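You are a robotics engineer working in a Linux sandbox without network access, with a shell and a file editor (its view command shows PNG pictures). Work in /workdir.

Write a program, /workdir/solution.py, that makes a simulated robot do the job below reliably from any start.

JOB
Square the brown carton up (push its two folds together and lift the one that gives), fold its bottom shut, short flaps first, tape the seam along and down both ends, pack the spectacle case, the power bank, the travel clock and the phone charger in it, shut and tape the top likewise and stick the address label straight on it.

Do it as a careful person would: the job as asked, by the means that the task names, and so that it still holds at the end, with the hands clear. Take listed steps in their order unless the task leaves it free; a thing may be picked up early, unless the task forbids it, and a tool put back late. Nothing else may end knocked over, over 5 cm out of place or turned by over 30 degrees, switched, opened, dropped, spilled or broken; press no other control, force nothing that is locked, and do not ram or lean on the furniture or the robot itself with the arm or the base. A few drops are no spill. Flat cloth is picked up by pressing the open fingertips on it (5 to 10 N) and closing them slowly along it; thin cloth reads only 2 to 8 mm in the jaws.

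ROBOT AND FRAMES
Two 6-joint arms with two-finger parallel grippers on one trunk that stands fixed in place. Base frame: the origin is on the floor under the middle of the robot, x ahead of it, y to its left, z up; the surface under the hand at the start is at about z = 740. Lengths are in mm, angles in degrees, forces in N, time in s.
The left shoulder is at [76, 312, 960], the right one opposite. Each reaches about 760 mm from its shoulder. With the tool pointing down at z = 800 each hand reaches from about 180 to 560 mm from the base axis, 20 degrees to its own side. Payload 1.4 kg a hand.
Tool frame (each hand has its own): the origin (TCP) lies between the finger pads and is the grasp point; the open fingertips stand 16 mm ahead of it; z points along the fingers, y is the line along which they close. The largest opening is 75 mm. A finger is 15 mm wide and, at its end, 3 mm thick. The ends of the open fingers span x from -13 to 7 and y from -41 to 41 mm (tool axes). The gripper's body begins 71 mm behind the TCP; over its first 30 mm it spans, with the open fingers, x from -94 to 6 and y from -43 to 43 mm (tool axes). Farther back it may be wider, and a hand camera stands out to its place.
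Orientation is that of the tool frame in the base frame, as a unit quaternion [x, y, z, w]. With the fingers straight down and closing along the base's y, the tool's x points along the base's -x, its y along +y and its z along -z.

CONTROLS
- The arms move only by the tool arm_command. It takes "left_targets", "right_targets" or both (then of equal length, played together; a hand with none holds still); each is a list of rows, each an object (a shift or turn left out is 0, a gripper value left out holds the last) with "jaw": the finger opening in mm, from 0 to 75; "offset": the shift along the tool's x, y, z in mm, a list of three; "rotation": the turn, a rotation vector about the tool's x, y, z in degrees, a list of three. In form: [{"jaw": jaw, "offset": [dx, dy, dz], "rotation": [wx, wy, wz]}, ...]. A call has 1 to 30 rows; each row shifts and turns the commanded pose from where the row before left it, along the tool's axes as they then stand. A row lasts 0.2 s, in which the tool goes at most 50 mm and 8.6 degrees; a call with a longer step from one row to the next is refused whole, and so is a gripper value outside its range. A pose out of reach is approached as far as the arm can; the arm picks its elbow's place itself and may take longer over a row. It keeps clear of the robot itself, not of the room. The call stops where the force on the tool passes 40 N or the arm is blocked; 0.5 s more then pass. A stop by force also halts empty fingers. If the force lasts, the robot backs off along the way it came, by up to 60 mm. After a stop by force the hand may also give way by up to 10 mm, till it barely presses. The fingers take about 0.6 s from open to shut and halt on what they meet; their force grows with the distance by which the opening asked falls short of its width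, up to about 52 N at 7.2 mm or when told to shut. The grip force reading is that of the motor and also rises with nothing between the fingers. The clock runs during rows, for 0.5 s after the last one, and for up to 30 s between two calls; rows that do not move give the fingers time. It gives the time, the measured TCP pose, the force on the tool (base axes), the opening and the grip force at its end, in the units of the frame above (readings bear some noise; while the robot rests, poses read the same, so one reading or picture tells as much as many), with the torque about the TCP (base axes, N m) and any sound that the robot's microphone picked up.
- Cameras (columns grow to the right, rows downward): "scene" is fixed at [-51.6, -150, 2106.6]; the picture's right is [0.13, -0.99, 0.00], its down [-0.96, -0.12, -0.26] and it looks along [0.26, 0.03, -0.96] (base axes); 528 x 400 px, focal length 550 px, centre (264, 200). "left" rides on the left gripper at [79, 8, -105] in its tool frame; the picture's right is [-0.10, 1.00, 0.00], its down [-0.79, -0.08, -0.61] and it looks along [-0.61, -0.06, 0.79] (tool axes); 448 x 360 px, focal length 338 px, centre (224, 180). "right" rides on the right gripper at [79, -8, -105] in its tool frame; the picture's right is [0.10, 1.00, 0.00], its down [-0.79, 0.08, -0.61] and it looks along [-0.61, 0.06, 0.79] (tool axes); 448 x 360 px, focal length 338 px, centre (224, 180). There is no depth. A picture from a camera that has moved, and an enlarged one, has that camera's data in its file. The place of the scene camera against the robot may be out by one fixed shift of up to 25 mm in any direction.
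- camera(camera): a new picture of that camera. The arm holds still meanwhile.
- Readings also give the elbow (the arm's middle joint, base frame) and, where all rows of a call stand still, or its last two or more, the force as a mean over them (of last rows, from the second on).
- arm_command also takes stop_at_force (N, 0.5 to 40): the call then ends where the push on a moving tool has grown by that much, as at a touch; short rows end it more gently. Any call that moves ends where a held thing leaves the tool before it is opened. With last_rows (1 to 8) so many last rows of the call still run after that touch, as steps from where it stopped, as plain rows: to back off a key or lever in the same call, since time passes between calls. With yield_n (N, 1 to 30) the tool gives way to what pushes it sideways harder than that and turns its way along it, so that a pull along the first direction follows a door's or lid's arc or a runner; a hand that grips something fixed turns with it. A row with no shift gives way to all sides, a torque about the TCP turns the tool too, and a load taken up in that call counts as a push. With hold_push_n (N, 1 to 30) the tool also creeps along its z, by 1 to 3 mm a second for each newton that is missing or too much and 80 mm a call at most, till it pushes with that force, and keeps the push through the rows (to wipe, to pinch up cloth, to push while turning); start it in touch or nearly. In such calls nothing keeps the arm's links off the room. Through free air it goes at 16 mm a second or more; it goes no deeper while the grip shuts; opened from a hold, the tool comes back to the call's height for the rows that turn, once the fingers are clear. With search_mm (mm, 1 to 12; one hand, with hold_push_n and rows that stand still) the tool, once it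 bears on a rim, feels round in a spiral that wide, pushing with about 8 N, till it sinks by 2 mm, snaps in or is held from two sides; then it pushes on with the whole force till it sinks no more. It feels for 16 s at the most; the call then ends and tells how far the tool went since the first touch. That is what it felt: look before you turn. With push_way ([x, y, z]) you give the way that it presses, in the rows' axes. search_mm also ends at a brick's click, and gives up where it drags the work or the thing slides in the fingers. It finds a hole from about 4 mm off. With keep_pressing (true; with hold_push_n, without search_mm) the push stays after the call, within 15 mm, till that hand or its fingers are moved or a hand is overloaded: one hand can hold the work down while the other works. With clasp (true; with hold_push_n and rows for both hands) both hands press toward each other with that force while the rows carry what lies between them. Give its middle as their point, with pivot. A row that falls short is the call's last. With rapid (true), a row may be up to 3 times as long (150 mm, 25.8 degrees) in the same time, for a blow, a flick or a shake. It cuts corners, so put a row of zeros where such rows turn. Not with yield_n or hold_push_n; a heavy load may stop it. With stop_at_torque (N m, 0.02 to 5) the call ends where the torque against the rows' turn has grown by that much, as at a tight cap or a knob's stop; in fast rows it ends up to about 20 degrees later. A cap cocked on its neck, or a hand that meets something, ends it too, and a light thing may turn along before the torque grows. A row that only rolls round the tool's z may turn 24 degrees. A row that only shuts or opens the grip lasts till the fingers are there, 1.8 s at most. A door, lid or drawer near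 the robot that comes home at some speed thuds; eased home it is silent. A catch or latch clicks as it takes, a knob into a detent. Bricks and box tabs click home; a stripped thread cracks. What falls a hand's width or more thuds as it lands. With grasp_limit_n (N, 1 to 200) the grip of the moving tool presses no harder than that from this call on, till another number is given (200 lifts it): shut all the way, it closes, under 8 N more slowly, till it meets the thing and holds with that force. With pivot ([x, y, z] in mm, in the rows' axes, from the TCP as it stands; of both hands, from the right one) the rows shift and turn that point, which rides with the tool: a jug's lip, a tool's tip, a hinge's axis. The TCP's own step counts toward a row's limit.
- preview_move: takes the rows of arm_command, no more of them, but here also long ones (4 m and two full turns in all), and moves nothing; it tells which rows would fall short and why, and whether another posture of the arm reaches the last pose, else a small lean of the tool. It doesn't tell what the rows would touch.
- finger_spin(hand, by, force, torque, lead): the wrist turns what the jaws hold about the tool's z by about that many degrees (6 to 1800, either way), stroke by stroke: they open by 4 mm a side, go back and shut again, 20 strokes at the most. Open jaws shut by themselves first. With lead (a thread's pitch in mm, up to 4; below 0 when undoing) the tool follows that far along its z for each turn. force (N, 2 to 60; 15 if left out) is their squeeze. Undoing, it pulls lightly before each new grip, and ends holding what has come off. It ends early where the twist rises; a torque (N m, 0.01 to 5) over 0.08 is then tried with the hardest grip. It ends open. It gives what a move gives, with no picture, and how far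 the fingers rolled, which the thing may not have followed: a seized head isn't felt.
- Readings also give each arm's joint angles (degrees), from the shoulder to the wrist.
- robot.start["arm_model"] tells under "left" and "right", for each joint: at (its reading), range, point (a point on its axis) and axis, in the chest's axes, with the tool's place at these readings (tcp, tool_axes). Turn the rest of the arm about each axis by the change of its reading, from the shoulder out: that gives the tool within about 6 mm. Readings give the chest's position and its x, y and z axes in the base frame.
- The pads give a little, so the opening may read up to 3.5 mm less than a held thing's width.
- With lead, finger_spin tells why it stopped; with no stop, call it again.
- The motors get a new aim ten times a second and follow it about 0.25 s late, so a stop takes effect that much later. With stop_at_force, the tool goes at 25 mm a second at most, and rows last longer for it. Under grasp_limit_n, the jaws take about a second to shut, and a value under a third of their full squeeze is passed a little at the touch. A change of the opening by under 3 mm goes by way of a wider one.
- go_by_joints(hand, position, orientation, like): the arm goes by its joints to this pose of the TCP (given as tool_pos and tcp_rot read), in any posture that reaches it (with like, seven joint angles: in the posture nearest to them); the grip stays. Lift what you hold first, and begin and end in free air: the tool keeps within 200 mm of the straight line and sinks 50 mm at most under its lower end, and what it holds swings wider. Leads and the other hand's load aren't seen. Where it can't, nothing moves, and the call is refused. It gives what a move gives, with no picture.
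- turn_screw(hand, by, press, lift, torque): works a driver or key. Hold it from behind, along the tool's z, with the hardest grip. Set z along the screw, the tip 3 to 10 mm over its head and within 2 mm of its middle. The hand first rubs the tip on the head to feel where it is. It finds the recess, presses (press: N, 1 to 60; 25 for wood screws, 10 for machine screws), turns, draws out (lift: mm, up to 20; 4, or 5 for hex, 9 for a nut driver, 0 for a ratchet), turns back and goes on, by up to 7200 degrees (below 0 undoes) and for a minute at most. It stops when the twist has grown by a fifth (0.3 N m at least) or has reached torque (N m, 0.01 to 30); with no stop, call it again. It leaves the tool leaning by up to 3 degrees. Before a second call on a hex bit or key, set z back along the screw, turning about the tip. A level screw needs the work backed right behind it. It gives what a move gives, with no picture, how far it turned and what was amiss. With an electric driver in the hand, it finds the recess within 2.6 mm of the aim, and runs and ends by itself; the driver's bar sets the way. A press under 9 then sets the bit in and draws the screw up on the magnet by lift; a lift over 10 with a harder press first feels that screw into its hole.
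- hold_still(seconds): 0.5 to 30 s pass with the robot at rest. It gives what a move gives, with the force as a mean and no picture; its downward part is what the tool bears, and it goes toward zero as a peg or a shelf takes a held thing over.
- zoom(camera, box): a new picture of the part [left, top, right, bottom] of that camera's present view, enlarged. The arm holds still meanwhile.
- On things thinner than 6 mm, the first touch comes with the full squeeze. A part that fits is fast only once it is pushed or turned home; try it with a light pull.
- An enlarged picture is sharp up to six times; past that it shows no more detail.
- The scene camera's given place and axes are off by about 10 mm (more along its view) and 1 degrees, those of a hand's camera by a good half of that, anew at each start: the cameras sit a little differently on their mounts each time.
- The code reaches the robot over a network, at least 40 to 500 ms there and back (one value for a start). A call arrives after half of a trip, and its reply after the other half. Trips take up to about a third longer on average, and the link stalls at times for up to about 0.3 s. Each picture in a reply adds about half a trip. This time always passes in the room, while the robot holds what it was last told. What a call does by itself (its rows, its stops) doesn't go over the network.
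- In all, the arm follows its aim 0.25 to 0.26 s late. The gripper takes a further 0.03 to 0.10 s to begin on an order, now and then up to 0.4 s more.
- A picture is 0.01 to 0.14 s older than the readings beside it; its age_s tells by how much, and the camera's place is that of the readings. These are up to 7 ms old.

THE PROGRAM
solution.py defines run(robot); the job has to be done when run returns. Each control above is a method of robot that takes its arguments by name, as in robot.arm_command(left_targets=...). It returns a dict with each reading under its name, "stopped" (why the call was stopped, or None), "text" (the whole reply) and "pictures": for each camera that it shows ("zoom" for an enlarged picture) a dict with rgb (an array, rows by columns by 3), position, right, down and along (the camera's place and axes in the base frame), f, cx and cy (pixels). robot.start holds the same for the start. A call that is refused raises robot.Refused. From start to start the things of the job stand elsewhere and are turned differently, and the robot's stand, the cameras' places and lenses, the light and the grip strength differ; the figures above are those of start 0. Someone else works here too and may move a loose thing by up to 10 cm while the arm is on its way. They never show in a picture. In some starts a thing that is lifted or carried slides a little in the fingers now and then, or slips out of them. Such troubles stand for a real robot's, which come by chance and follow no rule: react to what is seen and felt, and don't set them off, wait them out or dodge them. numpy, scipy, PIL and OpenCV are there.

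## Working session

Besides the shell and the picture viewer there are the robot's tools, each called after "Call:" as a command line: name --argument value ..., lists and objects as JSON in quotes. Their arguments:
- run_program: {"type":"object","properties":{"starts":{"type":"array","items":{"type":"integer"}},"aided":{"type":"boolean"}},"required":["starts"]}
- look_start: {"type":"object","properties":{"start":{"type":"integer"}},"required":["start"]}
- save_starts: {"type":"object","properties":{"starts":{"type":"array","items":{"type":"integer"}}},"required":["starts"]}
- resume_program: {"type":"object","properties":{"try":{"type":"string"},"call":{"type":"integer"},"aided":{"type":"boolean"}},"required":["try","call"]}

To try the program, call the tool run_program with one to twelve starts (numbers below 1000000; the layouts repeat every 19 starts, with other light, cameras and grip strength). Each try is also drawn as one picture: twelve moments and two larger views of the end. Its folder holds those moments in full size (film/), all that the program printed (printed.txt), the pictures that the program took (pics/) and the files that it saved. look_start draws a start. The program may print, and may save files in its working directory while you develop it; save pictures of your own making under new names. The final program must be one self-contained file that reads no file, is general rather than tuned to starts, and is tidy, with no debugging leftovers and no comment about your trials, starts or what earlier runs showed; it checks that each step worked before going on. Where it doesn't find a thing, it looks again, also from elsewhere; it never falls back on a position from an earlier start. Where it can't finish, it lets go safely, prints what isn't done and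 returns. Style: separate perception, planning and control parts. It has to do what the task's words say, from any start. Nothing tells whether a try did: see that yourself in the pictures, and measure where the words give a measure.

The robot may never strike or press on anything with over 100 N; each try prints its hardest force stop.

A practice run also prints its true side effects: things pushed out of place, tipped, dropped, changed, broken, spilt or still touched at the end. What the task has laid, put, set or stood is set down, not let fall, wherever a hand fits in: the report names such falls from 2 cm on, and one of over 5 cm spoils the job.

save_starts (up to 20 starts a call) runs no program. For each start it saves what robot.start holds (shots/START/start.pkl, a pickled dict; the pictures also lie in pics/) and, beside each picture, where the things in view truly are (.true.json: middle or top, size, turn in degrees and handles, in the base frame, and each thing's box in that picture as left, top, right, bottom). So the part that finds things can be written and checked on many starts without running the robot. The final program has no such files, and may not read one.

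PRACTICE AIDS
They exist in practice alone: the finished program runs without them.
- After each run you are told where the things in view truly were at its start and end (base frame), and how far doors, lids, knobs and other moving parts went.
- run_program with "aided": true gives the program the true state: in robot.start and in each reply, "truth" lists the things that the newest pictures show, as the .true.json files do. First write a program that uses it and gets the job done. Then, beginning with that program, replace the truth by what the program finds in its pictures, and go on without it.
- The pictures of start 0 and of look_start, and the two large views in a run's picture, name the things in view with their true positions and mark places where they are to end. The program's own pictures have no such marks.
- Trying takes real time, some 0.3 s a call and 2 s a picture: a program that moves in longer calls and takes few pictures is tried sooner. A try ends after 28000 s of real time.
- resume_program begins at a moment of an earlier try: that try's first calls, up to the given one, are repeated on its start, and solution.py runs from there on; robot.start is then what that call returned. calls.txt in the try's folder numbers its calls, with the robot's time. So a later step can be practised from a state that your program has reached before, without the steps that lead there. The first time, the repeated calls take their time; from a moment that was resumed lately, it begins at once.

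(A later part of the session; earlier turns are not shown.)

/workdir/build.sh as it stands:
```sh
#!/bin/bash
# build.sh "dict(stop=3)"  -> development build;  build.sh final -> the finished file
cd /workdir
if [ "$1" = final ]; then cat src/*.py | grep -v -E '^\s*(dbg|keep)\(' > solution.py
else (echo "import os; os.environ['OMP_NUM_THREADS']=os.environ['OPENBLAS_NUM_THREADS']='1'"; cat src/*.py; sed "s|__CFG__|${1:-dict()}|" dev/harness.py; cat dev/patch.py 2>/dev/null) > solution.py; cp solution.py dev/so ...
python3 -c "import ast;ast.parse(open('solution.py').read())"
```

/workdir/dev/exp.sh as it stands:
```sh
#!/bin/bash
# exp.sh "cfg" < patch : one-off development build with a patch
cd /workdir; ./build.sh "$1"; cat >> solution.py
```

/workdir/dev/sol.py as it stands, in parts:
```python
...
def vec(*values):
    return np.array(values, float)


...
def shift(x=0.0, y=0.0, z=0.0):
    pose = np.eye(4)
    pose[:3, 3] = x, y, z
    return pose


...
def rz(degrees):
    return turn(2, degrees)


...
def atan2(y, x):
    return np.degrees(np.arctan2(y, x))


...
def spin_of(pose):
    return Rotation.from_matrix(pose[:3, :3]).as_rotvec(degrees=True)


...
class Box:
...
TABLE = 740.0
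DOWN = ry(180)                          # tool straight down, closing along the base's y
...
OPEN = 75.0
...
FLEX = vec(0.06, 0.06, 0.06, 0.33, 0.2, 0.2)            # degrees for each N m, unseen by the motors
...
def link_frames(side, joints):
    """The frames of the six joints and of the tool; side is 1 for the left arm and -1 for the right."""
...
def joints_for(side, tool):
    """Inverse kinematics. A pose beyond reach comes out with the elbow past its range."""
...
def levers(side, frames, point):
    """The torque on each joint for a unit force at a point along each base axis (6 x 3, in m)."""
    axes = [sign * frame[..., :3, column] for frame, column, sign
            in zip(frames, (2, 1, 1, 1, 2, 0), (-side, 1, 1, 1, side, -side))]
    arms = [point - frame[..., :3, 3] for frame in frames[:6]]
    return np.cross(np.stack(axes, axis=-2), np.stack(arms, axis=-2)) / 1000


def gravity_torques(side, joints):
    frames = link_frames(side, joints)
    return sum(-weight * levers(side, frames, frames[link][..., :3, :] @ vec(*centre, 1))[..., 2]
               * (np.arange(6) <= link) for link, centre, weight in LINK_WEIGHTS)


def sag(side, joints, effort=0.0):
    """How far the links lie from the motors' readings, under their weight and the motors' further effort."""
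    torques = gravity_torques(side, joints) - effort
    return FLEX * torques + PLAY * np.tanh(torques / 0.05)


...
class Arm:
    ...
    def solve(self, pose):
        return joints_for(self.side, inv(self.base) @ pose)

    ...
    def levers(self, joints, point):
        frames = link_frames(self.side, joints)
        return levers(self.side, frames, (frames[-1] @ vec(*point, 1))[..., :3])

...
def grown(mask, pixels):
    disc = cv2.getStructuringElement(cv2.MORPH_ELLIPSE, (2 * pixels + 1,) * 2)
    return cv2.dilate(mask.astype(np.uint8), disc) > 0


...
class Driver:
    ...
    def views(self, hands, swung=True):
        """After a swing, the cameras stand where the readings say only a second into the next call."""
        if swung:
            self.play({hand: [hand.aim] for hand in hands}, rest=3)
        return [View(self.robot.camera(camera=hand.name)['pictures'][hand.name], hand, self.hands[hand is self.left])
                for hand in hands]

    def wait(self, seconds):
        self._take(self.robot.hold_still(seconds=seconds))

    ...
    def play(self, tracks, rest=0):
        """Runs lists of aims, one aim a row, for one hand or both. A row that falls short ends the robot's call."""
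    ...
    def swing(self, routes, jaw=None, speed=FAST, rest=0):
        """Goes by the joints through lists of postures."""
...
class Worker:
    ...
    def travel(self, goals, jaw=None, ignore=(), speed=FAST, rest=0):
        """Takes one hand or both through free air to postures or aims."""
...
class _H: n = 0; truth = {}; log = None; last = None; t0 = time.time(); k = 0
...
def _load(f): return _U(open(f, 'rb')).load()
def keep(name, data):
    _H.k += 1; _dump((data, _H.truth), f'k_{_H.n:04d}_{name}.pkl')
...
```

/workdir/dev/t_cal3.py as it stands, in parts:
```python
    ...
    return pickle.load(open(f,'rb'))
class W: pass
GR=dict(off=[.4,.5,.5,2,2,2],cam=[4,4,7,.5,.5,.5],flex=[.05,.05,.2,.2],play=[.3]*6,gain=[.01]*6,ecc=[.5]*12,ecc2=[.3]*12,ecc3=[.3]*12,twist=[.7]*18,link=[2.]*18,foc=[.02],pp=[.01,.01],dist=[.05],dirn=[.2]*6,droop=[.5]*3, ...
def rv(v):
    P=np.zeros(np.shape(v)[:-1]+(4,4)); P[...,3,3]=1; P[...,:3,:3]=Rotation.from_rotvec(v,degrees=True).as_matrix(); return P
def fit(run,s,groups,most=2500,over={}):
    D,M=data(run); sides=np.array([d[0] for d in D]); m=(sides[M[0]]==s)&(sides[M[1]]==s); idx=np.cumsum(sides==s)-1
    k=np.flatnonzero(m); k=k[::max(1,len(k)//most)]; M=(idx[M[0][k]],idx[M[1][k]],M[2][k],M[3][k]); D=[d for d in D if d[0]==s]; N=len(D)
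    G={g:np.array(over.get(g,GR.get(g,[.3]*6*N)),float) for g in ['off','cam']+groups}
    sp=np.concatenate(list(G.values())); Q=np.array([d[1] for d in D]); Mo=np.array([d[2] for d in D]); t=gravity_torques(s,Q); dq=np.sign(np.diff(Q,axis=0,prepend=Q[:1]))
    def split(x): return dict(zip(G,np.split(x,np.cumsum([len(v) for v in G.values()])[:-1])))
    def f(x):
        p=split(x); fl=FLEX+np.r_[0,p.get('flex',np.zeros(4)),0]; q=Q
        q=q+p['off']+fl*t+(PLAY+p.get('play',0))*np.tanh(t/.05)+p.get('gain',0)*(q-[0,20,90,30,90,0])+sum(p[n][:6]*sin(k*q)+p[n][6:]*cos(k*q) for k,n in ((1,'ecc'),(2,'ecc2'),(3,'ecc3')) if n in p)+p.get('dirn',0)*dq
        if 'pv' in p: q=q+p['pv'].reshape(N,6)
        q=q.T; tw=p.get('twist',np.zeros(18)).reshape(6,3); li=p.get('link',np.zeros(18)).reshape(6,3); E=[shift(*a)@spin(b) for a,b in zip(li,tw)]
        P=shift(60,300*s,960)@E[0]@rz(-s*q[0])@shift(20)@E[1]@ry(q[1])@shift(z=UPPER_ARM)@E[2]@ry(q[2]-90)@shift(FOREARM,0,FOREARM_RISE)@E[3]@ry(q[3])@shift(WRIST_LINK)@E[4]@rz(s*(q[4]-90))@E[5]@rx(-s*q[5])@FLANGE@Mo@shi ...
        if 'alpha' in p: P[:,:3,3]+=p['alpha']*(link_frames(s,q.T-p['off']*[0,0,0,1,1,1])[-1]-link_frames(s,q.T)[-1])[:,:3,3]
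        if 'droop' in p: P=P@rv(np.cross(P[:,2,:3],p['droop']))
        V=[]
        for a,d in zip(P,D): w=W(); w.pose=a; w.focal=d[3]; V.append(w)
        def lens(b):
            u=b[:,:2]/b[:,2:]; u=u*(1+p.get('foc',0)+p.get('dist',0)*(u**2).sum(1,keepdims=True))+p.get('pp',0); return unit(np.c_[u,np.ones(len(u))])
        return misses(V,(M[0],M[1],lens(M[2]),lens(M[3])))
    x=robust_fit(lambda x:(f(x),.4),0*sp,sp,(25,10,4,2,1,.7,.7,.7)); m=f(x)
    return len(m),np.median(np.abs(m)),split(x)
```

```bash
cd /workdir; python3 - <<'EOF'
s=open('dev/t_cal3.py').read()
s=s.replace("        if 'droop' in p:","""        if 'pt' in p: P[:,:3,3]+=p['pt'].reshape(N,6)[:,:3]*20
        if 'pr' in p: P=P@rv(p['pr'].reshape(N,6)[:,:3]*3)
        if 'droop' in p:""").replace("return len(m),np.median(np.abs(m)),split(x)","return len(m),np.median(np.abs(m)),dict(split(x),Q=Q,n=np.bincount(np.r_[M[0],M[1]],minlength=N))")
open('dev/t_cal3.py','w').write(s)
EOF
(cat dev/t_cal3.py; cat <<EOF
for run,s in (('102_start8',1),('102_start10',-1)):
    n,m,p=fit(run,s,['dirn','pr']); print('rot only',m,p['off'])
    n,m,p=fit(run,s,['dirn','pt']); print('trans only',m,p['off'])
    Q=p['Q']; d=(link_frames(s,Q+p['off'])[-1]-link_frames(s,Q)[-1])[:,:3,3]
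    np.set_printoptions(precision=1)
    for i in range(len(Q)):
        print(i,p['n'][i],Q[i].round(0),d[i],p['pt'].reshape(-1,6)[i,:3]*20 if p['n'][i]>60 else '')
EOF
) | dev/py
```

```text
rot only 0.19322978928540907 [-0.    0.   -0.24 -6.52 -0.15  1.83]
trans only 0.3640178450724434 [-0.   -0.   -0.14 -7.08 -0.03  1.27]
0 18 [  26.   15.   43.   76.   88. -112.] [15.4 -7.1 24.5] 
1 0 [ -3.  23. 100.  15.  28. -97.] [15.8  0.9 17.5] 
2 278 [  19.  -42.  134.   24.   81. -103.] [ 9.9 -3.3 28.6] [-3.2  0.8 -6.3]
3 250 [ -9. -22. 154.   6.  29. -20.] [17.6  2.4 12.4] [-0.2 -0.5 -2.6]
4 514 [ 56. -27. 152. -11. 107.  -7.] [  8.  -13.6  25.9] [ 2.2  1.7 -0.6]
5 646 [ 89. -47. 128.  52. 156. -73.] [ 0.1 -9.   8.7] [ 2.  -9.6 16.8]
6 174 [ 39.  15. 158. -71.  90. -98.] [ 3.4 -2.8 29.4] [-0.2  4.1 -2.8]
7 411 [15. 12. 89. 34. 38. 47.] [14.8 -4.6 13.5] [-2.7  2.9 -0.7]
8 78 [ 19.  34.  32.  80.  55. 107.] [16.9 -5.7 16.7] [-3.1  4.8 -1.4]
9 324 [ 46. -59. 126.  52.  74.  73.] [  9.2 -10.   25.9] [ 4.5 -6.2  4.6]
10 537 [  0.  13. 139. -32.  22. 110.] [ 4.8  0.1 13.3] [1.7 2.7 0.3]
11 584 [  4.  24. 111.   2.  20.  42.] [11.9 -1.1  8.2] [0.7 3.7 0.9]
12 696 [ -4. -16. 122.  57.  33.  11.] [20.3  0.9  3.2] [-4.3 -1.2 -1.5]
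13 218 [  6. -35. 151.  23.  61. -50.] [22.6 -2.9 18.9] [-0.1 -0.7 -1.1]
14 129 [ 38.  -9. 153. -15.  93. -27.] [ 16.6 -14.   21.8] [ 1.9  1.3 -0.2]
15 591 [ 61. -60. 164.  20. 121. -52.] [  7.1 -14.   19.7] [-0.6  1.9 -4.6]
16 401 [ 37. -49. 121.  69. 101. -63.] [ 17.4 -13.6  17.6] [-3.2 -0.1 -1.3]
17 577 [ 59. -24. 122.  41. 113.   9.] [ 11.9 -21.5  17.3] [ 0.6  2.2 -1.9]
18 560 [ 56. -53. 118.  73.  91.  69.] [ 12.5 -19.3  21.4] [ 3.9 -8.2  2. ]
rot only 0.17704786631867875 [-0.   0.3  0.5  3.6  0.9 -2.7]
trans only 0.19555439310747363 [ 0.   0.3  0.4  3.5  0.9 -2.6]
0 245 [ 29. -13. 137.  -4. 128. -15.] [ -9.   -8.9 -11.2] [ 0.1 -1.3  0.8]
1 149 [ 16.  16. 157. -72. 112. -91.] [ -5.2  -3.8 -14.4] [-1.6  2.3 -0. ]
2 104 [-47. -10. 167. -52.  28. -73.] [ -3.6   0.7 -13.7] [-0.3  2.  -0.8]
3 112 [-61. -31. 143.  58.  34. -89.] [-7.5  9.4 -5.9] [-0.9  2.  -0.1]
4 298 [-42.  -6. 135.  16.  21.  21.] [-6.3  3.7 -9.1] [ 0.6 -1.2 -1.3]
5 174 [-49. -49. 122.  75.  26. 100.] [-3.3  3.1 -9.1] [ 5.6 -2.5  6.2]
6 63 [-17.  37.  46.  75.  46.  84.] [-10.1   1.4 -10.7] [-1.5 -2.  -0.9]
7 175 [-24.  14. 140. -55.  27. 112.] [ -0.1  -0.3 -13.1] [ 0.1 -2.   0.1]
8 211 [ 37. -54. 160.   2. 117.  82.] [ -4.1  -6.8 -20.1] [-0.1 -2.8 -2.2]
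9 189 [  60.  -31.  124.   49.  148. -108.] [-1.9 -4.3 -5.8] [ 0.3 -0.3 -1.3]
10 11 [   6.   19.   49.   75.   93. -100.] [ -9.1  -3.3 -12. ] 
11 188 [-11. -34.  92.  77.  85. -35.] [-10.9  -2.4 -11. ] [ 0.5  1.2 -0.4]
12 237 [ 45. -35. 109.  68. 126.  -4.] [ -6.4 -11.8  -5.6] [ 0.7 -0.9  0.2]
13 66 [ 28.  12. 118.  16. 144.  -6.] [-11.1  -8.8  -3.5] [-0.4  2.4  1.1]
14 0 [ 17.   8. 108.  27. 105.  63.] [-14.9  -8.3 -12.9] 
15 3 [-12.   4. 124.  22.  55. 111.] [-12.3   1.2 -12.9] 
16 167 [-17. -49. 170. -13.  66. 107.] [ -3.8  -0.6 -19.1] [-0.7  2.4 -2.9]
17 195 [-30.  -6. 170. -62.  31.  95.] [ -1.6   0.  -12.9] [-0.3  1.3 -2.8]
18 98 [ 20. -11. 152. -36. 125.  92.] [ -5.8  -4.9 -20.4] [-1.5 -0.1 -1. ]
19 269 [ -5. -45. 149.  10.  81.  29.] [ -8.7  -3.6 -17.9] [-0.4  0.  -0.1]
20 258 [ 20. -41. 159. -15. 116. -44.] [ -5.9  -5.8 -14.6] [-0.2 -0.7 -2.2]
21 91 [  5. -13. 122.  21.  89. -85.] [ -9.6  -3.7 -14.1] [0.3 1.8 0.4]
22 178 [  35.  -21.  138.    4.  145. -112.] [-3.2 -3.  -9.1] [-0.9  0.6 -0.8]
23 237 [ 27.   2. 159. -71. 132. -76.] [ -3.6  -4.  -12. ] [-0.8  0.9 -1.7]
24 7 [-17.   4. 140. -32.  35. -61.] [ -5.5  -1.1 -14.9] 
25 222 [-49. -12. 142.  16.  20.  -6.] [-6.3  4.6 -8.8] [ 1.4 -0.2  1.6]
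26 174 [-47.  12. 101.  65.  22. -53.] [-8.2  5.9 -4.9] [-0.5  0.4 -2.1]
27 155 [-42.  24.  88.  72.  22.  45.] [-7.1  4.9 -4.5] [-1.9  0.4 -2. ]
28 250 [-62. -51. 129.  74.  21.  75.] [-2.6  3.8 -7.8] [ 5.  -2.6 11.1]
29 144 [ 24. -55. 136.  42.  93. 113.] [ -6.3  -5.  -18.9] [ 0.1  1.6 -0.6]
30 176 [ 58. -28. 123.  62. 141.  89.] [ -6.2 -14.2  -6.9] [-0.1 -1.8 -1.6]
31 191 [ 10.   2.  61.  81.  89. 102.] [-11.2  -4.3 -14.7] [-2.3 -0.7  0.8]
32 189 [ 26.  20.  56.  79. 112.  13.] [-11.5 -10.6  -5.6] [ 0.4 -2.4  2.5]
33 54 [ 78. -41. 127.  73. 149. -70.] [-0.1 -6.1 -0.3] 
34 160 [-31. -54. 155.  27.  50. -74.] [ -8.4   1.7 -13.9] [-0.7  1.6 -2.3]
```

```bash
cd /workdir && sed -i "s/Q=Q,n=/Q=Q,Mo=Mo,n=/" dev/t_cal3.py && (cat dev/t_cal3.py; cat <<EOF
for run,s in (('102_start8',1),('102_start10',-1)):
    n,m,p=fit(run,s,['dirn','pr'],over=dict(dirn=[.15,.01,.01,.01,.01,.01])); print('rot only',m,p['off'],p['cam'])
    Q=p['Q']; R=(link_frames(s,Q+p['off'])[-1]@p['Mo'])[:,:3,:3]; r=p['pr'].reshape(-1,6)[:,:3]*3
    for i in np.argsort(Q[:,1]):
        if p['n'][i]>120: print(i,Q[i].round(0),gravity_torques(s,Q[i])[1:5].round(1),'rad/pitch/vert',rz(s*Q[i,0])[:3,:3]@R[i]@r[i], 'reach %.0f'%norm(link_frames(s,Q[i])[3][:2,3]-(60,300*s)))
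EOF
) | dev/py
```

```text
rot only 0.19299112683114197 [ 0.   -0.03 -0.22 -6.48 -0.12  1.79] [-0.77  0.3  -2.66  0.16 -0.13 -0.21]
15 [ 61. -60. 164.  20. 121. -52.] [-0.6  6.1  1.2 -0.2] rad/pitch/vert [-0.63 -0.15 -0.03] reach 44
9 [ 46. -59. 126.  52.  74.  73.] [-1.4  5.3  1.4  0.1] rad/pitch/vert [-1.49 -1.24  0.12] reach 2
18 [ 56. -53. 118.  73.  91.  69.] [-1.3  4.9  1.1 -0. ] rad/pitch/vert [-2.04 -2.18 -0.33] reach 8
16 [ 37. -49. 121.  69. 101. -63.] [-0.8  5.2  1.  -0.1] rad/pitch/vert [-0.81 -0.23 -0.13] reach 34
5 [ 89. -47. 128.  52. 156. -73.] [-0.3  5.4  0.9 -0.4] rad/pitch/vert [ 2.67 -0.15 -1.65] reach 60
2 [  19.  -42.  134.   24.   81. -103.] [1.  6.2 1.4 0. ] rad/pitch/vert [-0.15  0.46  0.09] reach 91
13 [  6. -35. 151.  23.  61. -50.] [1.3 5.8 1.  0.2] rad/pitch/vert [ 0.26  0.23 -0.07] reach 115
4 [ 56. -27. 152. -11. 107.  -7.] [ 2.4  6.   1.4 -0.1] rad/pitch/vert [0.16 0.24 0.25] reach 135
17 [ 59. -24. 122.  41. 113.   9.] [ 2.7  5.9  1.  -0.2] rad/pitch/vert [ 0.15  0.28 -0.09] reach 162
3 [ -9. -22. 154.   6.  29. -20.] [2.2 5.2 0.9 0.4] rad/pitch/vert [ 0.59 -0.08 -0.08] reach 142
12 [ -4. -16. 122.  57.  33.  11.] [3.1 5.3 0.4 0.5] rad/pitch/vert [ 0.51 -0.04 -0.28] reach 200
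14 [ 38.  -9. 153. -15.  93. -27.] [ 3.7  5.   1.2 -0. ] rad/pitch/vert [ 0.15  0.22 -0.03] reach 170
7 [15. 12. 89. 34. 38. 47.] [7.5 5.9 1.  0.3] rad/pitch/vert [ 0.47 -0.18 -0.15] reach 326
10 [  0.  13. 139. -32.  22. 110.] [6.1 4.3 1.  0.3] rad/pitch/vert [ 0.35 -0.11 -0.07] reach 249
6 [ 39.  15. 158. -71.  90. -98.] [5.3 3.2 1.6 0. ] rad/pitch/vert [0.04 0.38 0.15] reach 176
11 [  4.  24. 111.   2.  20.  42.] [8.2 5.  0.8 0.4] rad/pitch/vert [ 0.36 -0.24  0.05] reach 344
rot only 0.17672538385186848 [ 0.    0.28  0.51  3.63  0.91 -2.76] [ 0.81  0.63 -5.92  0.13 -0.04 -0.28]
29 [ 24. -55. 136.  42.  93. 113.] [-0.5  5.9  1.3 -0. ] rad/pitch/vert [ 0.11 -0.02  0.3 ] reach 38
34 [-31. -54. 155.  27.  50. -74.] [-0.3  6.   1.1  0.2] rad/pitch/vert [-0.32  0.32  0.09] reach 58
8 [ 37. -54. 160.   2. 117.  82.] [ 0.   6.3  1.4 -0.1] rad/pitch/vert [ 0.29  0.1  -0.22] reach 59
28 [-62. -51. 129.  74.  21.  75.] [-1.2  5.   0.6  0.5] rad/pitch/vert [ 1.38 -0.42 -0.65] reach 40
5 [-49. -49. 122.  75.  26. 100.] [-1.1  4.9  0.7  0.5] rad/pitch/vert [ 0.82 -0.43 -0.6 ] reach 36
16 [-17. -49. 170. -13.  66. 107.] [0.2 6.2 1.5 0.1] rad/pitch/vert [-0.27  0.36  0.37] reach 62
19 [ -5. -45. 149.  10.  81.  29.] [0.8 6.4 1.5 0. ] rad/pitch/vert [-0.24  0.12 -0.03] reach 84
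20 [ 20. -41. 159. -15. 116. -44.] [ 1.1  6.3  1.5 -0.1] rad/pitch/vert [ 0.11  0.06 -0.12] reach 91
12 [ 45. -35. 109.  68. 126.  -4.] [ 0.7  5.2  0.9 -0.3] rad/pitch/vert [ 0.02  0.02 -0.04] reach 88
11 [-11. -34.  92.  77.  85. -35.] [0.1 4.5 1.1 0. ] rad/pitch/vert [-0.42 -0.16  0.16] reach 45
9 [  60.  -31.  124.   49.  148. -108.] [ 1.6  5.6  0.8 -0.4] rad/pitch/vert [ 0.08 -0.01 -0.05] reach 134
30 [ 58. -28. 123.  62. 141.  89.] [ 1.7  5.4  0.5 -0.5] rad/pitch/vert [ 0.23 -0.03 -0.12] reach 146
22 [  35.  -21.  138.    4.  145. -112.] [ 3.1  5.9  1.1 -0.3] rad/pitch/vert [ 0.21  0.03 -0.07] reach 170
0 [ 29. -13. 137.  -4. 128. -15.] [ 4.1  5.9  1.3 -0.2] rad/pitch/vert [ 0.09 -0.11 -0.23] reach 197
25 [-49. -12. 142.  16.  20.  -6.] [3.4 5.1 0.7 0.5] rad/pitch/vert [-0.01 -0.19 -0.18] reach 191
4 [-42.  -6. 135.  16.  21.  21.] [4.3 5.1 0.7 0.5] rad/pitch/vert [-0.31 -0.14 -0.21] reach 219
17 [-30.  -6. 170. -62.  31.  95.] [2.9 3.7 1.3 0.1] rad/pitch/vert [-0.27  0.09  0.18] reach 118
31 [ 10.   2.  61.  81.  89. 102.] [4.8 4.6 1.  0. ] rad/pitch/vert [-0.3   0.14  0.09] reach 216
23 [ 27.   2. 159. -71. 132. -76.] [ 4.4  4.1  1.4 -0. ] rad/pitch/vert [0.21 0.04 0.05] reach 167
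26 [-47.  12. 101.  65.  22. -53.] [6.5 4.9 0.  0.6] rad/pitch/vert [-0.4  -0.08  0.12] reach 324
7 [-24.  14. 140. -55.  27. 112.] [6.3 4.4 1.2 0.1] rad/pitch/vert [-0.26 -0.17 -0.41] reach 245
1 [ 16.  16. 157. -72. 112. -91.] [ 5.4  3.3  1.5 -0. ] rad/pitch/vert [ 0.16 -0.14  0.39] reach 183
32 [ 26.  20.  56.  79. 112.  13.] [ 7.7  5.   0.6 -0.2] rad/pitch/vert [-0.31 -0.27 -0.25] reach 335
27 [-42.  24.  88.  72.  22.  45.] [ 7.9  4.8 -0.1  0.6] rad/pitch/vert [-0.41  0.    0.29] reach 376
```

```bash
cd /workdir && python3 - <<'EOF'
s=open('dev/t_cal3.py').read()
s=s.replace("fl=FLEX+np.r_[0,p.get('flex',np.zeros(4)),0]; q=Q\n","""fl=FLEX+np.r_[0,p.get('flex',np.zeros(4)),0]; q=Q
        if 'pre' in p:
            mid=joints_for(s,shift(400,200*s,800)@DOWN); a,b=link_frames(s,[mid,mid+p['off']+sag(s,mid)])[-1][:,:3,3]
            q=joints_for(s,shift(*(a-b+p['pre']))@link_frames(s,Q)[-1])
        t=gravity_torques(s,q+p['off']*('pre' in p))
""").replace("droop=[.5]*3","droop=[.5]*3,pre=[10.]*3")
open('dev/t_cal3.py','w').write(s)
EOF
(cat dev/t_cal3.py; cat <<EOF
for run,s in (('102_start8',1),('102_start10',-1),('102_start13',1),('102_start13',-1)):
    n,m,p=fit(run,s,['dirn','pre']); print(run,s,'%.2f'%m,p['off'],p['pre'],p['dirn'])
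EOF
) | dev/py
```

```text
102_start8 1 0.74 [-0.07  0.81  0.69 -7.72  1.2   1.6 ] [ 9.01 -9.61 14.99] [-0.2   0.01  0.08 -0.23 -0.07 -0.08]
102_start10 -1 0.59 [ 0.08  0.35  0.64  3.72  1.02 -3.72] [ -7.58 -11.58  13.24] [-0.09 -0.01 -0.01 -0.01  0.09 -0.01]
102_start13 1 0.47 [ 0.01  0.3   0.32 -4.03  2.23  1.61] [-3.56  1.72 -6.94] [-0.12  0.01  0.03  0.05  0.03  0.02]
102_start13 -1 0.49 [ 0.04  0.25 -0.13 -3.28  1.35 -1.65] [12.79 -0.62  4.91] [-0.11 -0.02 -0.01 -0.01 -0.   -0.04]
```

```bash
cd /workdir && dev/exp.sh "dict(stop=1,tries=1)" <<'EOF'
def patch(job):
    def calibrate():
        ob = job.planner.obstacles; L, D = job.left, job.driver
        ob['unseen things'] = [Box(shift(600, 0, TABLE), vec(600, 1500, 100))]
        job.travel({job.right: joints_for(-1, shift(250, -560, 1000) @ rz(-40) @ DOWN)}, OPEN)
        A, B = vec(59, -24, 122, 41, 113, 9), vec(-4, -16, 122, 57, 33, 11); out = []
        def pic(name): out.append((name, _H.last['clock'], D.views([L], False)[0]))
        def still(n): D.play({L: [L.aim]}, rest=n - 1)
        def home(): job.travel({L: A}, OPEN); still(10); still(10)
        home(); D.swing({L: [B]}); pic('swing'); pic('again')
        for k in range(4): still(1); pic('row%d' % k)
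        still(10); still(10); pic('ref')
        home(); D.swing({L: [B]}, rest=12); pic('swing+12'); still(4); pic('4rows'); still(4); pic('4rows')
        home(); D.swing({L: [B]}); D.wait(3); pic('wait3'); D.wait(3); pic('wait3')
        home(); D.swing({L: [B]}); time.sleep(4); pic('sleep4')
        home(); D.swing({L: [B]}, speed=60); pic('slow'); still(4); pic('4rows')
        keep('views', out)
    job.calibrate = calibrate
EOF
```

```text
(no output)
```

Call:
run_program --starts '[8]' --aided true

```text
start 8: the program ran to its end; ended at 98 s after 51 calls; force stops 0; side effects: none; picture: runs/103_start8/film.png
truly, at the start (base frame, mm): spectacle case middle [257.0, 113.0, 757.0], turned -76.0 degrees; brown carton inside top [295.0, -145.0, 818.0], turned -90.0 degrees; power bank middle [233.0, 20.0, 751.0], turned 99.0 degrees; travel clock middle [477.0, 247.0, 753.0], turned -108.0 degrees; phone charger middle [394.0, 265.0, 754.0], turned -91.0 degrees; address label middle [510.0, 120.0, 815.0], turned -90.0 degrees; brown carton left wall middle [340.0, -110.0, 748.0], turned to 2.0 degrees (shut 90.0, open 0.0); brown carton left bottom flap middle [255.0, -110.0, 748.0], turned to 0.0 degrees (shut 90.0, open 0.0); brown carton front bottom flap middle [251.0, -145.0, 742.0], turned to 0.0 degrees (shut 90.0, open 0.0); brown carton left top flap middle [425.0, -110.0, 748.0], turned to 0.0 degrees (shut 90.0, open 0.0); brown carton front top flap middle [429.0, -145.0, 742.0], turned to 0.0 degrees (shut 90.0, open 0.0); brown carton back wall middle [340.0, -295.0, 751.0], turned to 178.0 degrees (shut 90.0, open 0.0); brown carton back bottom flap middle [251.0, -295.0, 751.0], turned to 0.0 degrees (shut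 90.0, open 0.0); carton leaflet middle [569.0, -210.0, 883.0], turned -90.0 degrees; brown carton back top flap middle [429.0, -295.0, 751.0], turned to 0.0 degrees (shut 90.0, open 0.0); brown carton right wall middle [340.0, -330.0, 744.0], turned to 2.0 degrees (shut 90.0, open 0.0)
truly, at the end (base frame, mm): spectacle case middle [257.0, 113.0, 757.0], turned -76.0 degrees; brown carton inside top [295.0, -145.0, 818.0], turned -90.0 degrees; power bank middle [233.0, 20.0, 751.0], turned 99.0 degrees; travel clock middle [477.0, 247.0, 753.0], turned -108.0 degrees; address label middle [510.0, 120.0, 815.0], turned -90.0 degrees; red tape gun middle [378.0, -543.0, 769.0], turned 5.0 degrees; brown carton right wall middle [340.0, -330.0, 744.0], turned to 2.0 degrees (shut 90.0, open 0.0); brown carton back bottom flap middle [251.0, -295.0, 751.0], turned to 0.0 degrees (shut 90.0, open 0.0); brown carton back wall middle [340.0, -295.0, 751.0], turned to 178.0 degrees (shut 90.0, open 0.0); label feeder middle [536.0, 120.0, 777.0], turned -90.0 degrees; brown carton right top flap middle [425.0, -330.0, 744.0], turned to -0.0 degrees (shut 90.0, open 0.0); brown carton back top flap middle [429.0, -295.0, 751.0], turned to 0.0 degrees (shut 90.0, open 0.0); brown carton left bottom flap middle [255.0, -110.0, 748.0], turned to 0.0 degrees (shut 90.0, open 0.0); brown carton left wall middle [340.0, -110.0, 748.0], turned to 2.0 degrees (shut 90.0, open 0.0); brown carton left top flap middle [425.0, -110.0, 748.0], turned to 0.0 degrees (shut 90.0, open 0.0); brown carton front bottom flap middle [251.0, -145.0, 742.0], turned to 0.0 degrees (shut 90.0, open 0.0)
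truly, parts that move: brown carton left wall turns from 90 (shut) to 0 (open) degrees: 2 at the start, 2 to 2 on the way, 2 at the end; brown carton left bottom flap turns from 90 (shut) to 0 (open) degrees: 0 at the start, 0 to 0 on the way, 0 at the end; brown carton front bottom flap turns from 90 (shut) to 0 (open) degrees: 0 at the start, 0 to 0 on the way, 0 at the end; brown carton left top flap turns from 90 (shut) to 0 (open) degrees: 0 at the start, 0 to 0 on the way, 0 at the end; brown carton front top flap turns from 90 (shut) to 0 (open) degrees: 0 at the start, 0 to 0 on the way, 0 at the end; brown carton back wall turns from 90 (shut) to 0 (open) degrees: 178 at the start, 178 to 178 on the way, 178 at the end; brown carton back bottom flap turns from 90 (shut) to 0 (open) degrees: 0 at the start, 0 to 0 on the way, 0 at the end; brown carton back top flap turns from 90 (shut) to 0 (open) degrees: 0 at the start, 0 to 0 on the way, 0 at the end
1@51 real 62 cpu 1
```

```bash
cd /workdir && dev/py <<'EOF'
np.set_printoptions(precision=2)
out,_=sol._load(glob.glob('/workdir/runs/103_start8/k_*views.pkl')[0])
ref=[v for n,c,v in out if n=='ref'][0]; sift=cv2.SIFT_create(1500,contrastThreshold=.01)
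def F(v): return sift.detectAndCompute(cv2.cvtColor(v.rgb,cv2.COLOR_RGB2GRAY),(~grown(v.hidden,18)).astype(np.uint8))
k0,d0=F(ref)
for n,c,v in out:
    k,d=F(v); m=[a for a,b in cv2.BFMatcher().knnMatch(d,d0,2) if a.distance<.7*b.distance]
    a=np.array([k[x.queryIdx].pt for x in m]); b=np.array([k0[x.trainIdx].pt for x in m])
    A,inl=cv2.estimateAffinePartial2D(b,a,ransacReprojThreshold=3)
    print('%9s %.1f'%(n,c),len(m),'px',np.median(a-b,0),'rot %.2f scale %.3f'%(atan2(A[1,0],A[0,0]),np.hypot(A[0,0],A[1,0])),'read',(inv(ref.pose)@v.pose)[:3,3],spin_of(inv(ref.pose)@v.pose))
EOF
```

```text
    swing 15.5 192 px [0.25 0.06] rot -0.06 scale 1.000 read [-0.19 -0.08  0.08] [ 0.01 -0.03  0.05]
    again 15.5 203 px [0.24 0.07] rot -0.06 scale 1.000 read [-0.19 -0.08  0.08] [ 0.01 -0.03  0.05]
     row0 16.6 190 px [0.19 0.06] rot -0.03 scale 1.000 read [-0.14 -0.02  0.03] [ 0.01 -0.02  0.05]
     row1 17.6 197 px [0.15 0.05] rot -0.05 scale 1.000 read [-0.05 -0.06  0.05] [ 0.   -0.02  0.04]
     row2 18.6 216 px [0.14 0.07] rot -0.03 scale 1.000 read [-0.05 -0.06  0.05] [ 0.   -0.02  0.04]
     row3 19.5 199 px [0.12 0.05] rot -0.03 scale 1.000 read [-0.05 -0.06  0.05] [ 0.   -0.02  0.03]
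      ref 24.9 383 px [0. 0.] rot 0.00 scale 1.000 read [-0. -0.  0.] [-0.  0. -0.]
 swing+12 38.9 182 px [1.66 0.51] rot -0.06 scale 1.000 read [0.97 0.77 0.55] [ 0.11 -0.36 -0.08]
    4rows 40.5 165 px [1.58 0.52] rot -0.03 scale 1.000 read [0.97 0.77 0.55] [ 0.11 -0.35 -0.09]
    4rows 42.0 165 px [1.54 0.48] rot -0.04 scale 1.000 read [0.97 0.77 0.55] [ 0.11 -0.34 -0.1 ]
    wait3 57.3 174 px [ 0.9  -0.15] rot -0.14 scale 0.999 read [ 0.77  0.6  -0.19] [-0.   -0.24  0.07]
    wait3 61.1 172 px [ 0.73 -0.16] rot -0.08 scale 0.998 read [ 0.91  0.61 -0.22] [-0.   -0.23  0.05]
   sleep4 72.8 180 px [ 1.28 -0.2 ] rot -0.17 scale 1.001 read [-0.4   0.34  0.68] [ 0.02 -0.18  0.09]
     slow 95.4 155 px [ 1.79 -1.25] rot 0.08 scale 1.002 read [0.15 0.39 0.57] [-0.16 -0.27 -0.18]
    4rows 97.0 154 px [ 1.68 -1.24] rot 0.16 scale 1.001 read [0.15 0.39 0.57] [-0.15 -0.26 -0.18]
```

```bash
cd /workdir && python3 - <<'EOF'
s=open('dev/t_cal3.py').read()
s=s.replace("most=2500,over={}):","most=2500,over={},rmin=0):").replace("; idx=np.cumsum","; far=np.array([norm(link_frames(d[0],d[1])[4][:2,3]-(60,300*d[0]))>rmin for d in D]); m&=far[M[0]]&far[M[1]]; idx=np.cumsum")
open('dev/t_cal3.py','w').write(s)
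EOF
(cat dev/t_cal3.py; cat <<EOF
for run,s in (('102_start8',1),('102_start10',-1),('102_start13',1),('102_start13',-1)):
  for rmin in (110,160):
    for g in ([],['pre']):
        n,m,p=fit(run,s,['dirn']+g,rmin=rmin,over=dict(pre=[30]*3)); print(run,s,rmin,n,'%.2f'%m,p['off'],p.get('pre',''),p['dirn'])
EOF
) | dev/py
```

```text
102_start8 1 110 1827 0.69 [-0.    2.49  1.06 -8.54  0.98  3.03]  [-0.18 -0.08  0.27 -0.28 -0.27  0.17]
102_start8 1 110 1827 0.74 [ 0.01  1.77  0.69 -7.9   0.28  3.11] [ 26.73   5.39 -22.64] [-0.14 -0.11  0.23 -0.21 -0.28  0.07]
102_start8 1 160 1236 0.23 [ 0.   -0.54 -0.26 -6.19  0.05  1.2 ]  [-0.1  -0.01  0.07  0.05  0.06  0.03]
102_start8 1 160 1236 0.22 [-0.   -0.42 -0.05 -6.37  0.26  1.24] [15.   -7.79 14.17] [-0.12  0.01  0.05  0.04  0.05  0.02]
102_start10 -1 110 3033 0.55 [ 0.   -0.38  0.51  3.81  0.91 -3.42]  [-0.08  0.    0.04  0.07  0.07  0.07]
102_start10 -1 110 3033 0.45 [ 0.01  0.23  0.45  3.93  1.07 -3.68] [ -7.17 -12.74  11.74] [-0.1  -0.02  0.    0.01  0.07  0.04]
102_start10 -1 160 3343 0.46 [ 0.   -0.45  0.42  3.92  0.87 -3.51]  [-0.05  0.04 -0.    0.05  0.13  0.14]
102_start10 -1 160 3343 0.44 [ 0.01 -0.14  0.42  3.9   0.99 -3.52] [-14.53 -13.59  23.58] [-0.06  0.02 -0.01  0.04  0.11  0.1 ]
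102_start13 1 110 2930 0.48 [ 0.   -0.07  0.15 -3.9   2.03  1.58]  [-0.12 -0.    0.02  0.02 -0.01  0.09]
102_start13 1 110 2930 0.47 [ 0.    0.4   0.28 -4.03  2.17  1.78] [ -3.93   2.05 -34.39] [-0.12 -0.01  0.03 -0.    0.02  0.04]
102_start13 1 160 3272 0.27 [ 0.   -0.49  0.08 -3.71  1.8   1.47]  [-0.14  0.02  0.05  0.07 -0.01  0.03]
102_start13 1 160 3272 0.25 [ 0.   -0.27  0.03 -3.76  1.75  1.54] [3.21 2.67 7.79] [-0.14  0.03  0.04  0.05 -0.01  0.  ]
102_start13 -1 110 2577 0.37 [-0.    0.23 -0.3  -3.04  1.31 -1.63]  [-0.11 -0.02 -0.01  0.01  0.   -0.03]
102_start13 -1 110 2577 0.31 [ 0.    0.27 -0.23 -3.03  1.33 -1.68] [ 0.43 -0.17 29.13] [-0.13 -0.01  0.01  0.02  0.01 -0.02]
102_start13 -1 160 2774 0.32 [ 0.   -0.13 -0.19 -3.01  1.22 -1.58]  [-0.13 -0.02  0.01 -0.01 -0.02 -0.01]
102_start13 -1 160 2774 0.30 [-0.    0.02 -0.2  -3.    1.24 -1.57] [-0.58  2.25  4.72] [-0.13 -0.02  0.   -0.01 -0.01 -0.02]
```

```bash
cd /workdir && python3 - <<'EOF'
s=open('dev/t_cal3.py').read()
s=s.replace("        t=gravity_torques(s,q+","""            if MODE[0]:
                c=a-b+p['pre']; q0=Q+p['off']*(MODE[0]>1); q=q0
                for it in range(1 if MODE[0]<3 else 6):
                    fr=link_frames(s,q); ax=np.stack([sg*f_[...,:3,co] for f_,co,sg in zip(fr,(2,1,1,1,2,0),(-s,1,1,1,s,-s))],-2)
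                    Jt=np.concatenate([levers(s,fr,fr[-1][:,:3,3]),ax*p.get('w',[0])[0]+ax*.3],-1); J=np.swapaxes(Jt,1,2)
                    d=np.degrees((Jt@np.linalg.solve(J@Jt+np.eye(6)*(1e-3+p.get('damp',[0])[0])**2,np.tile(np.r_[c/1000,0,0,0],(N,1))[...,None]))[...,0]); q=q0+d
                q=Q+d
            if MODE[0]==4: q=joints_for(s,shift(*c)@link_frames(s,Q)[-1])
        t=gravity_torques(s,q+""").replace("class W: pass","class W: pass\nMODE=[0]").replace("droop=[.5]*3","droop=[.5]*3,damp=[.03],w=[.3]")
open('dev/t_cal3.py','w').write(s)
EOF
(cat dev/t_cal3.py; cat <<EOF
for run,s in (('102_start8',1),('102_start10',-1),('102_start13',1),('102_start13',-1)):
  for MODE[0] in (1,2,3):
    for g in (['pre'],['pre','damp']):
        n,m,p=fit(run,s,['dirn']+g,over=dict(pre=[5]*3),most=1500); print(run,s,MODE,n,'%.2f'%m,p['off'],p.get('pre',''),p['dirn'],p.get('damp',0)*100)
EOF
) | dev/py
```

```text
102_start8 1 [1] 1747 0.36 [-0.34 -0.24  0.28 -6.69  0.34  1.32] [-4.01 -7.28 -1.95] [-0.16  0.01  0.04  0.   -0.05 -0.02] 0
102_start8 1 [1] 1747 0.49 [-0.31 -0.16  0.2  -6.62  0.31  1.33] [-3.18 -6.79 -1.74] [-0.15  0.    0.03 -0.   -0.05 -0.07] [-1.01]
102_start8 1 [2] 1747 0.70 [-0.52 -1.01 -0.26 -6.19 -1.24  1.1 ] [  0.6  -13.85   8.49] [-0.1  -0.07  0.04  0.2   0.13 -0.05] 0
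102_start8 1 [2] 1747 0.70 [-0.53 -1.25 -0.4  -5.98 -1.25  1.1 ] [  0.25 -14.02   6.97] [-0.09 -0.06  0.04  0.2   0.13 -0.07] [0.89]
102_start8 1 [3] 1747 0.85 [ 0.27  0.43  0.07 -6.98  0.05  1.45] [20.51  1.75  1.87] [-0.16 -0.02  0.11 -0.09  0.07  0.03] 0
102_start8 1 [3] 1747 0.79 [ 0.1  -0.12 -0.3  -6.57  0.1   1.3 ] [13.93 -1.54 -2.45] [-0.15 -0.03  0.09 -0.12  0.06 -0.03] [-1.45]
102_start10 -1 [1] 1632 0.45 [ 0.15 -0.22  0.54  3.83  0.99 -3.57] [-10.88  -7.18  -1.45] [-0.1  -0.    0.    0.02  0.05  0.04] 0
102_start10 -1 [1] 1632 0.42 [ 0.27 -0.29  0.53  3.83  1.03 -3.51] [-3.59 -8.67  1.11] [-0.08  0.   -0.02  0.02  0.05  0.06] [1.29]
102_start10 -1 [2] 1632 0.61 [ 0.   -0.28  0.63  3.56  1.03 -3.49] [-13.45  -4.03  -7.34] [-0.08 -0.02  0.01  0.02  0.02  0.06] 0
102_start10 -1 [2] 1632 0.62 [-0.01 -0.38  0.63  3.54  1.09 -3.48] [-8.41 -2.13 -4.36] [-0.08 -0.01 -0.    0.02 -0.    0.05] [1.24]
102_start10 -1 [3] 1632 0.77 [ 0.24 -0.22  0.64  3.75  1.01 -3.34] [-12.28  -9.97  -1.98] [-0.09 -0.03  0.01 -0.01  0.05  0.04] 0
102_start10 -1 [3] 1632 0.70 [ 0.43 -0.03  0.64  3.66  0.98 -3.51] [-11.76 -14.73  -0.81] [-0.07 -0.01  0.    0.    0.09  0.01] [2.62]
102_start13 1 [1] 1600 0.32 [ 0.01 -0.24  0.14 -3.92  1.8   1.69] [-1.38  0.69 -2.61] [-0.12  0.01  0.03  0.03 -0.02  0.03] 0
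102_start13 1 [1] 1600 0.34 [ 0.02 -0.24 -0.01 -3.83  1.73  1.63] [-0.14  0.48 -1.98] [-0.12  0.02  0.02  0.01 -0.02 -0.01] [-0.41]
102_start13 1 [2] 1600 0.49 [-0.08 -0.66  0.23 -4.03  1.62  1.77] [-0.5  -1.95 -5.62] [-0.1   0.    0.03 -0.01 -0.02  0.12] 0
102_start13 1 [2] 1600 0.50 [-0.13 -0.67  0.22 -3.98  1.63  1.75] [-0.96 -3.08 -5.37] [-0.1   0.01  0.04  0.   -0.01  0.11] [1.05]
102_start13 1 [3] 1600 0.55 [ 0.2  -0.26  0.2  -4.09  1.83  1.58] [10.08  2.26  4.82] [-0.11  0.01  0.02 -0.02 -0.02  0.1 ] 0
102_start13 1 [3] 1600 0.54 [ 0.25 -0.44  0.04 -3.88  1.74  1.5 ] [ 7.05  4.43 -3.41] [-0.11  0.03  0.03 -0.   -0.    0.11] [2.37]
102_start13 -1 [1] 1587 0.39 [-0.23  0.1  -0.2  -2.97  1.37 -1.85] [5.78 7.4  6.41] [-0.13  0.01 -0.    0.02 -0.04  0.  ] 0
102_start13 -1 [1] 1587 0.40 [-0.17  0.18 -0.25 -2.99  1.32 -1.83] [5.09 5.83 5.29] [-0.13  0.01 -0.    0.01 -0.03  0.01] [-1.17]
102_start13 -1 [2] 1587 0.43 [-0.24  0.28 -0.29 -3.09  1.15 -1.89] [8.14 8.63 3.41] [-0.1   0.01  0.01  0.01 -0.02 -0.03] 0
102_start13 -1 [2] 1587 0.40 [-0.23  0.27 -0.31 -3.1   1.11 -1.9 ] [6.93 7.97 2.99] [-0.1   0.01  0.01  0.01 -0.01 -0.03] [0.5]
102_start13 -1 [3] 1587 0.51 [ 0.24  0.15 -0.2  -3.16  1.19 -1.66] [10.77 -2.99 -2.86] [-0.11 -0.01 -0.01 -0.   -0.01 -0.02] 0
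102_start13 -1 [3] 1587 0.49 [ 0.23  0.18 -0.22 -3.19  1.22 -1.66] [ 5.52 -4.42 -4.85] [-0.1  -0.03 -0.01  0.    0.01 -0.03] [-3.52]
```

```bash
cd /workdir && sed -i "s/^                q=Q+d/                q=Q+d; LAST[0]=d/; s/^MODE=\[0\]/MODE=[0]; LAST=[0]/" dev/t_cal3.py && (cat dev/t_cal3.py; cat <<EOF
MODE[0]=1
for run,s in (('102_start8',1),('102_start10',-1)):
    n,m,p=fit(run,s,['dirn','pr','pre'],over=dict(dirn=[.15,.01,.01,.01,.01,.01],pre=[3]*3,pr=[.1]*6*(19 if s>0 else 35))); print('rot only',m,p['off'],p['cam'],p['pre'])
    Q=p['Q']; R=(link_frames(s,Q+p['off'])[-1]@p['Mo'])[:,:3,:3]; r=p['pr'].reshape(-1,6)[:,:3]*3; d=LAST[0]
    for i in range(len(Q)):
        e=rz(s*Q[i,0])[:3,:3]@R[i]@r[i]
        print(i,Q[i].round(0).astype(int),d[i].round(0).astype(int),e.round(1) if p['n'][i]>70 else '','***'*int(norm(e)>.4))
EOF
) | dev/py
```

```text
rot only 0.18429354937671055 [-0.6  -0.05 -0.16 -6.5   0.18  1.18] [-2.33  1.33 -2.36  0.24 -0.07 -0.16] [-3.27 -4.37  0.31]
0 [  26   15   43   76   88 -112] [ 2 -5  4  1  2  2]  
1 [ -3  23 100  15  28 -97] [ 0 -6  7 -1  0  0]  
2 [  19  -42  134   24   81 -103] [ 4 -6  0  6  4  2] [-0.3 -0.  -0.1] 
3 [ -9 -22 154   6  29 -20] [ -1 -10   3   8  -1  -1] [ 0.  0. -0.] 
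4 [ 56 -27 152 -11 107  -7] [ 7 -5  0  6  6  3] [0.2 0.1 0. ] 
5 [ 89 -47 128  52 156 -73] [14  7 -8 23 10 23] [ 0.1  0.2 -0.1] 
6 [ 39  15 158 -71  90 -98] [ 4 -6  4  1  4  1] [0. 0. 0.] 
7 [15 12 89 34 38 47] [ 1 -6  6 -1  1  2] [ 0.  -0.1 -0.1] 
8 [ 19  34  32  80  55 107] [  2 -11  16  -6   1   2] [-0.  0. -0.] 
9 [ 46 -59 126  52  74  73] [19 -3 -2  2 17 10] [ 0.2 -0.1  0. ] 
10 [  0  13 139 -32  22 110] [ 0 -7  6  0  0  0] [-0.  -0.  -0.1] 
11 [  4  24 111   2  20  42] [ 1 -6  7 -2  0  1] [ 0.1 -0.   0. ] 
12 [ -4 -16 122  57  33  11] [ 0 -6  3  4  0  0] [ 0.   0.1 -0.1] 
13 [  6 -35 151  23  61 -50] [ 2 -9  2  7  1  1] [-0.1  0.   0.1] 
14 [ 38  -9 153 -15  93 -27] [ 5 -7  3  4  4  3] [0.1 0.  0.1] 
15 [ 61 -60 164  20 121 -52] [14 -4 -3 11 11  9] [-0.3  0.1  0. ] 
16 [ 37 -49 121  69 101 -63] [13 -2 -3  7  8 10] [-0.2 -0.2  0.1] 
17 [ 59 -24 122  41 113   9] [ 7 -2 -1  5  4  5] [ 0.   0.1 -0. ] 
18 [ 56 -53 118  73  91  69] [24 -1 -3  4 16 18] [-0.1 -0.3  0.2] 
rot only 0.16376169649674888 [ 0.3  -0.13  0.53  3.8   1.08 -3.25] [ 1.07  1.1  -7.    0.08 -0.11 -0.53] [-10.24  -5.92   0.05]
0 [ 29 -13 137  -4 128 -15] [-1  3 -3  0  0  0] [ 0.1  0.  -0.2] 
1 [ 16  16 157 -72 112 -91] [ 0  1 -3  2  0  0] [ 0.  -0.   0.1] 
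2 [-47 -10 167 -52  28 -73] [ 3  1 -1 -2  3  2] [ 0.1 -0.   0. ] 
3 [-61 -31 143  58  34 -89] [ 5 -2  1 -6  1  9] [-0.   0.2  0.1] 
4 [-42  -6 135  16  21  21] [ 2  0  0 -5  1  5] [ 0.  -0.1 -0.1] 
5 [-49 -49 122  75  26 100] [  9  -3   2 -15   5  18] [-0.1  0.  -0.1] 
6 [-17  37  46  75  46  84] [ 1  4 -7  2  0  1]  
7 [-24  14 140 -55  27 112] [ 2  1 -2  1  1  1] [-0.  -0.2 -0.4] ***
8 [ 37 -54 160   2 117  82] [-2  5 -1 -4 -2 -1] [ 0.1  0.  -0.1] 
9 [  60  -31  124   49  148 -108] [-3  1 -1 -4 -2 -4] [-0.  0.  0.] 
10 [   6   19   49   75   93 -100] [ 0  4 -7  3  0  0]  
11 [-11 -34  92  77  85 -35] [ 3  2 -1 -1  3  2] [-0. -0.  0.] 
12 [ 45 -35 109  68 126  -4] [-3  2 -1 -2 -2 -2] [-0.   0.1  0. ] 
13 [ 28  12 118  16 144  -6] [ 0  2 -3  1  0 -1]  
14 [ 17   8 108  27 105  63] [ 0  3 -4  1  0  0]  
15 [-12   4 124  22  55 111] [ 1  2 -3  0  1  1]  
16 [-17 -49 170 -13  66 107] [ 3  5 -1 -4  3  1] [0.1 0.  0.2] 
17 [-30  -6 170 -62  31  95] [ 3  1 -2 -1  3  1] [ 0.1 -0.   0.2] 
18 [ 20 -11 152 -36 125  92] [ 0  3 -3  0  0  0] [ 0.1  0.1 -0. ] 
19 [ -5 -45 149  10  81  29] [ 2  4 -2 -2  2  1] [0. 0. 0.] 
20 [ 20 -41 159 -15 116 -44] [ 0  4 -2 -2  0  0] [ 0.  -0.  -0.1] 
21 [  5 -13 122  21  89 -85] [ 1  3 -3  0  0  0] [ 0.1 -0.1  0. ] 
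22 [  35  -21  138    4  145 -112] [-1  3 -2 -1 -1 -1] [-0. -0. -0.] 
23 [ 27   2 159 -71 132 -76] [ 0  2 -3  1  0  0] [ 0.  0. -0.] 
24 [-17   4 140 -32  35 -61] [ 1  2 -2  0  1  1]  
25 [-49 -12 142  16  20  -6] [ 3  0  1 -7  2  7] [ 0.3 -0.1 -0. ] 
26 [-47  12 101  65  22 -53] [ 2  0  0 -5  0  5] [-0.1 -0.1  0.1] 
27 [-42  24  88  72  22  45] [ 2  0 -1 -3  0  5] [-0.  -0.   0.1] 
28 [-62 -51 129  74  21  75] [  9  -6   3 -19   5  23] [-0.3  0.1  0.1] 
29 [ 24 -55 136  42  93 113] [-1  3 -1 -2 -1  0] [0.1 0.  0.3] 
30 [ 58 -28 123  62 141  89] [-3  1 -1 -4 -1 -4] [ 0.1  0.1 -0. ] 
31 [ 10   2  61  81  89 102] [ 0  3 -4  1  0  0] [-0.1  0.   0. ] 
32 [ 26  20  56  79 112  13] [ 0  4 -6  2  0  0] [-0.1 -0.1 -0.1] 
33 [ 78 -41 127  73 149 -70] [ -6  -1   1  -8  -2 -10]  
34 [-31 -54 155  27  50 -74] [ 5  2  0 -4  4  4] [-0.2  0.4  0. ] ***
```

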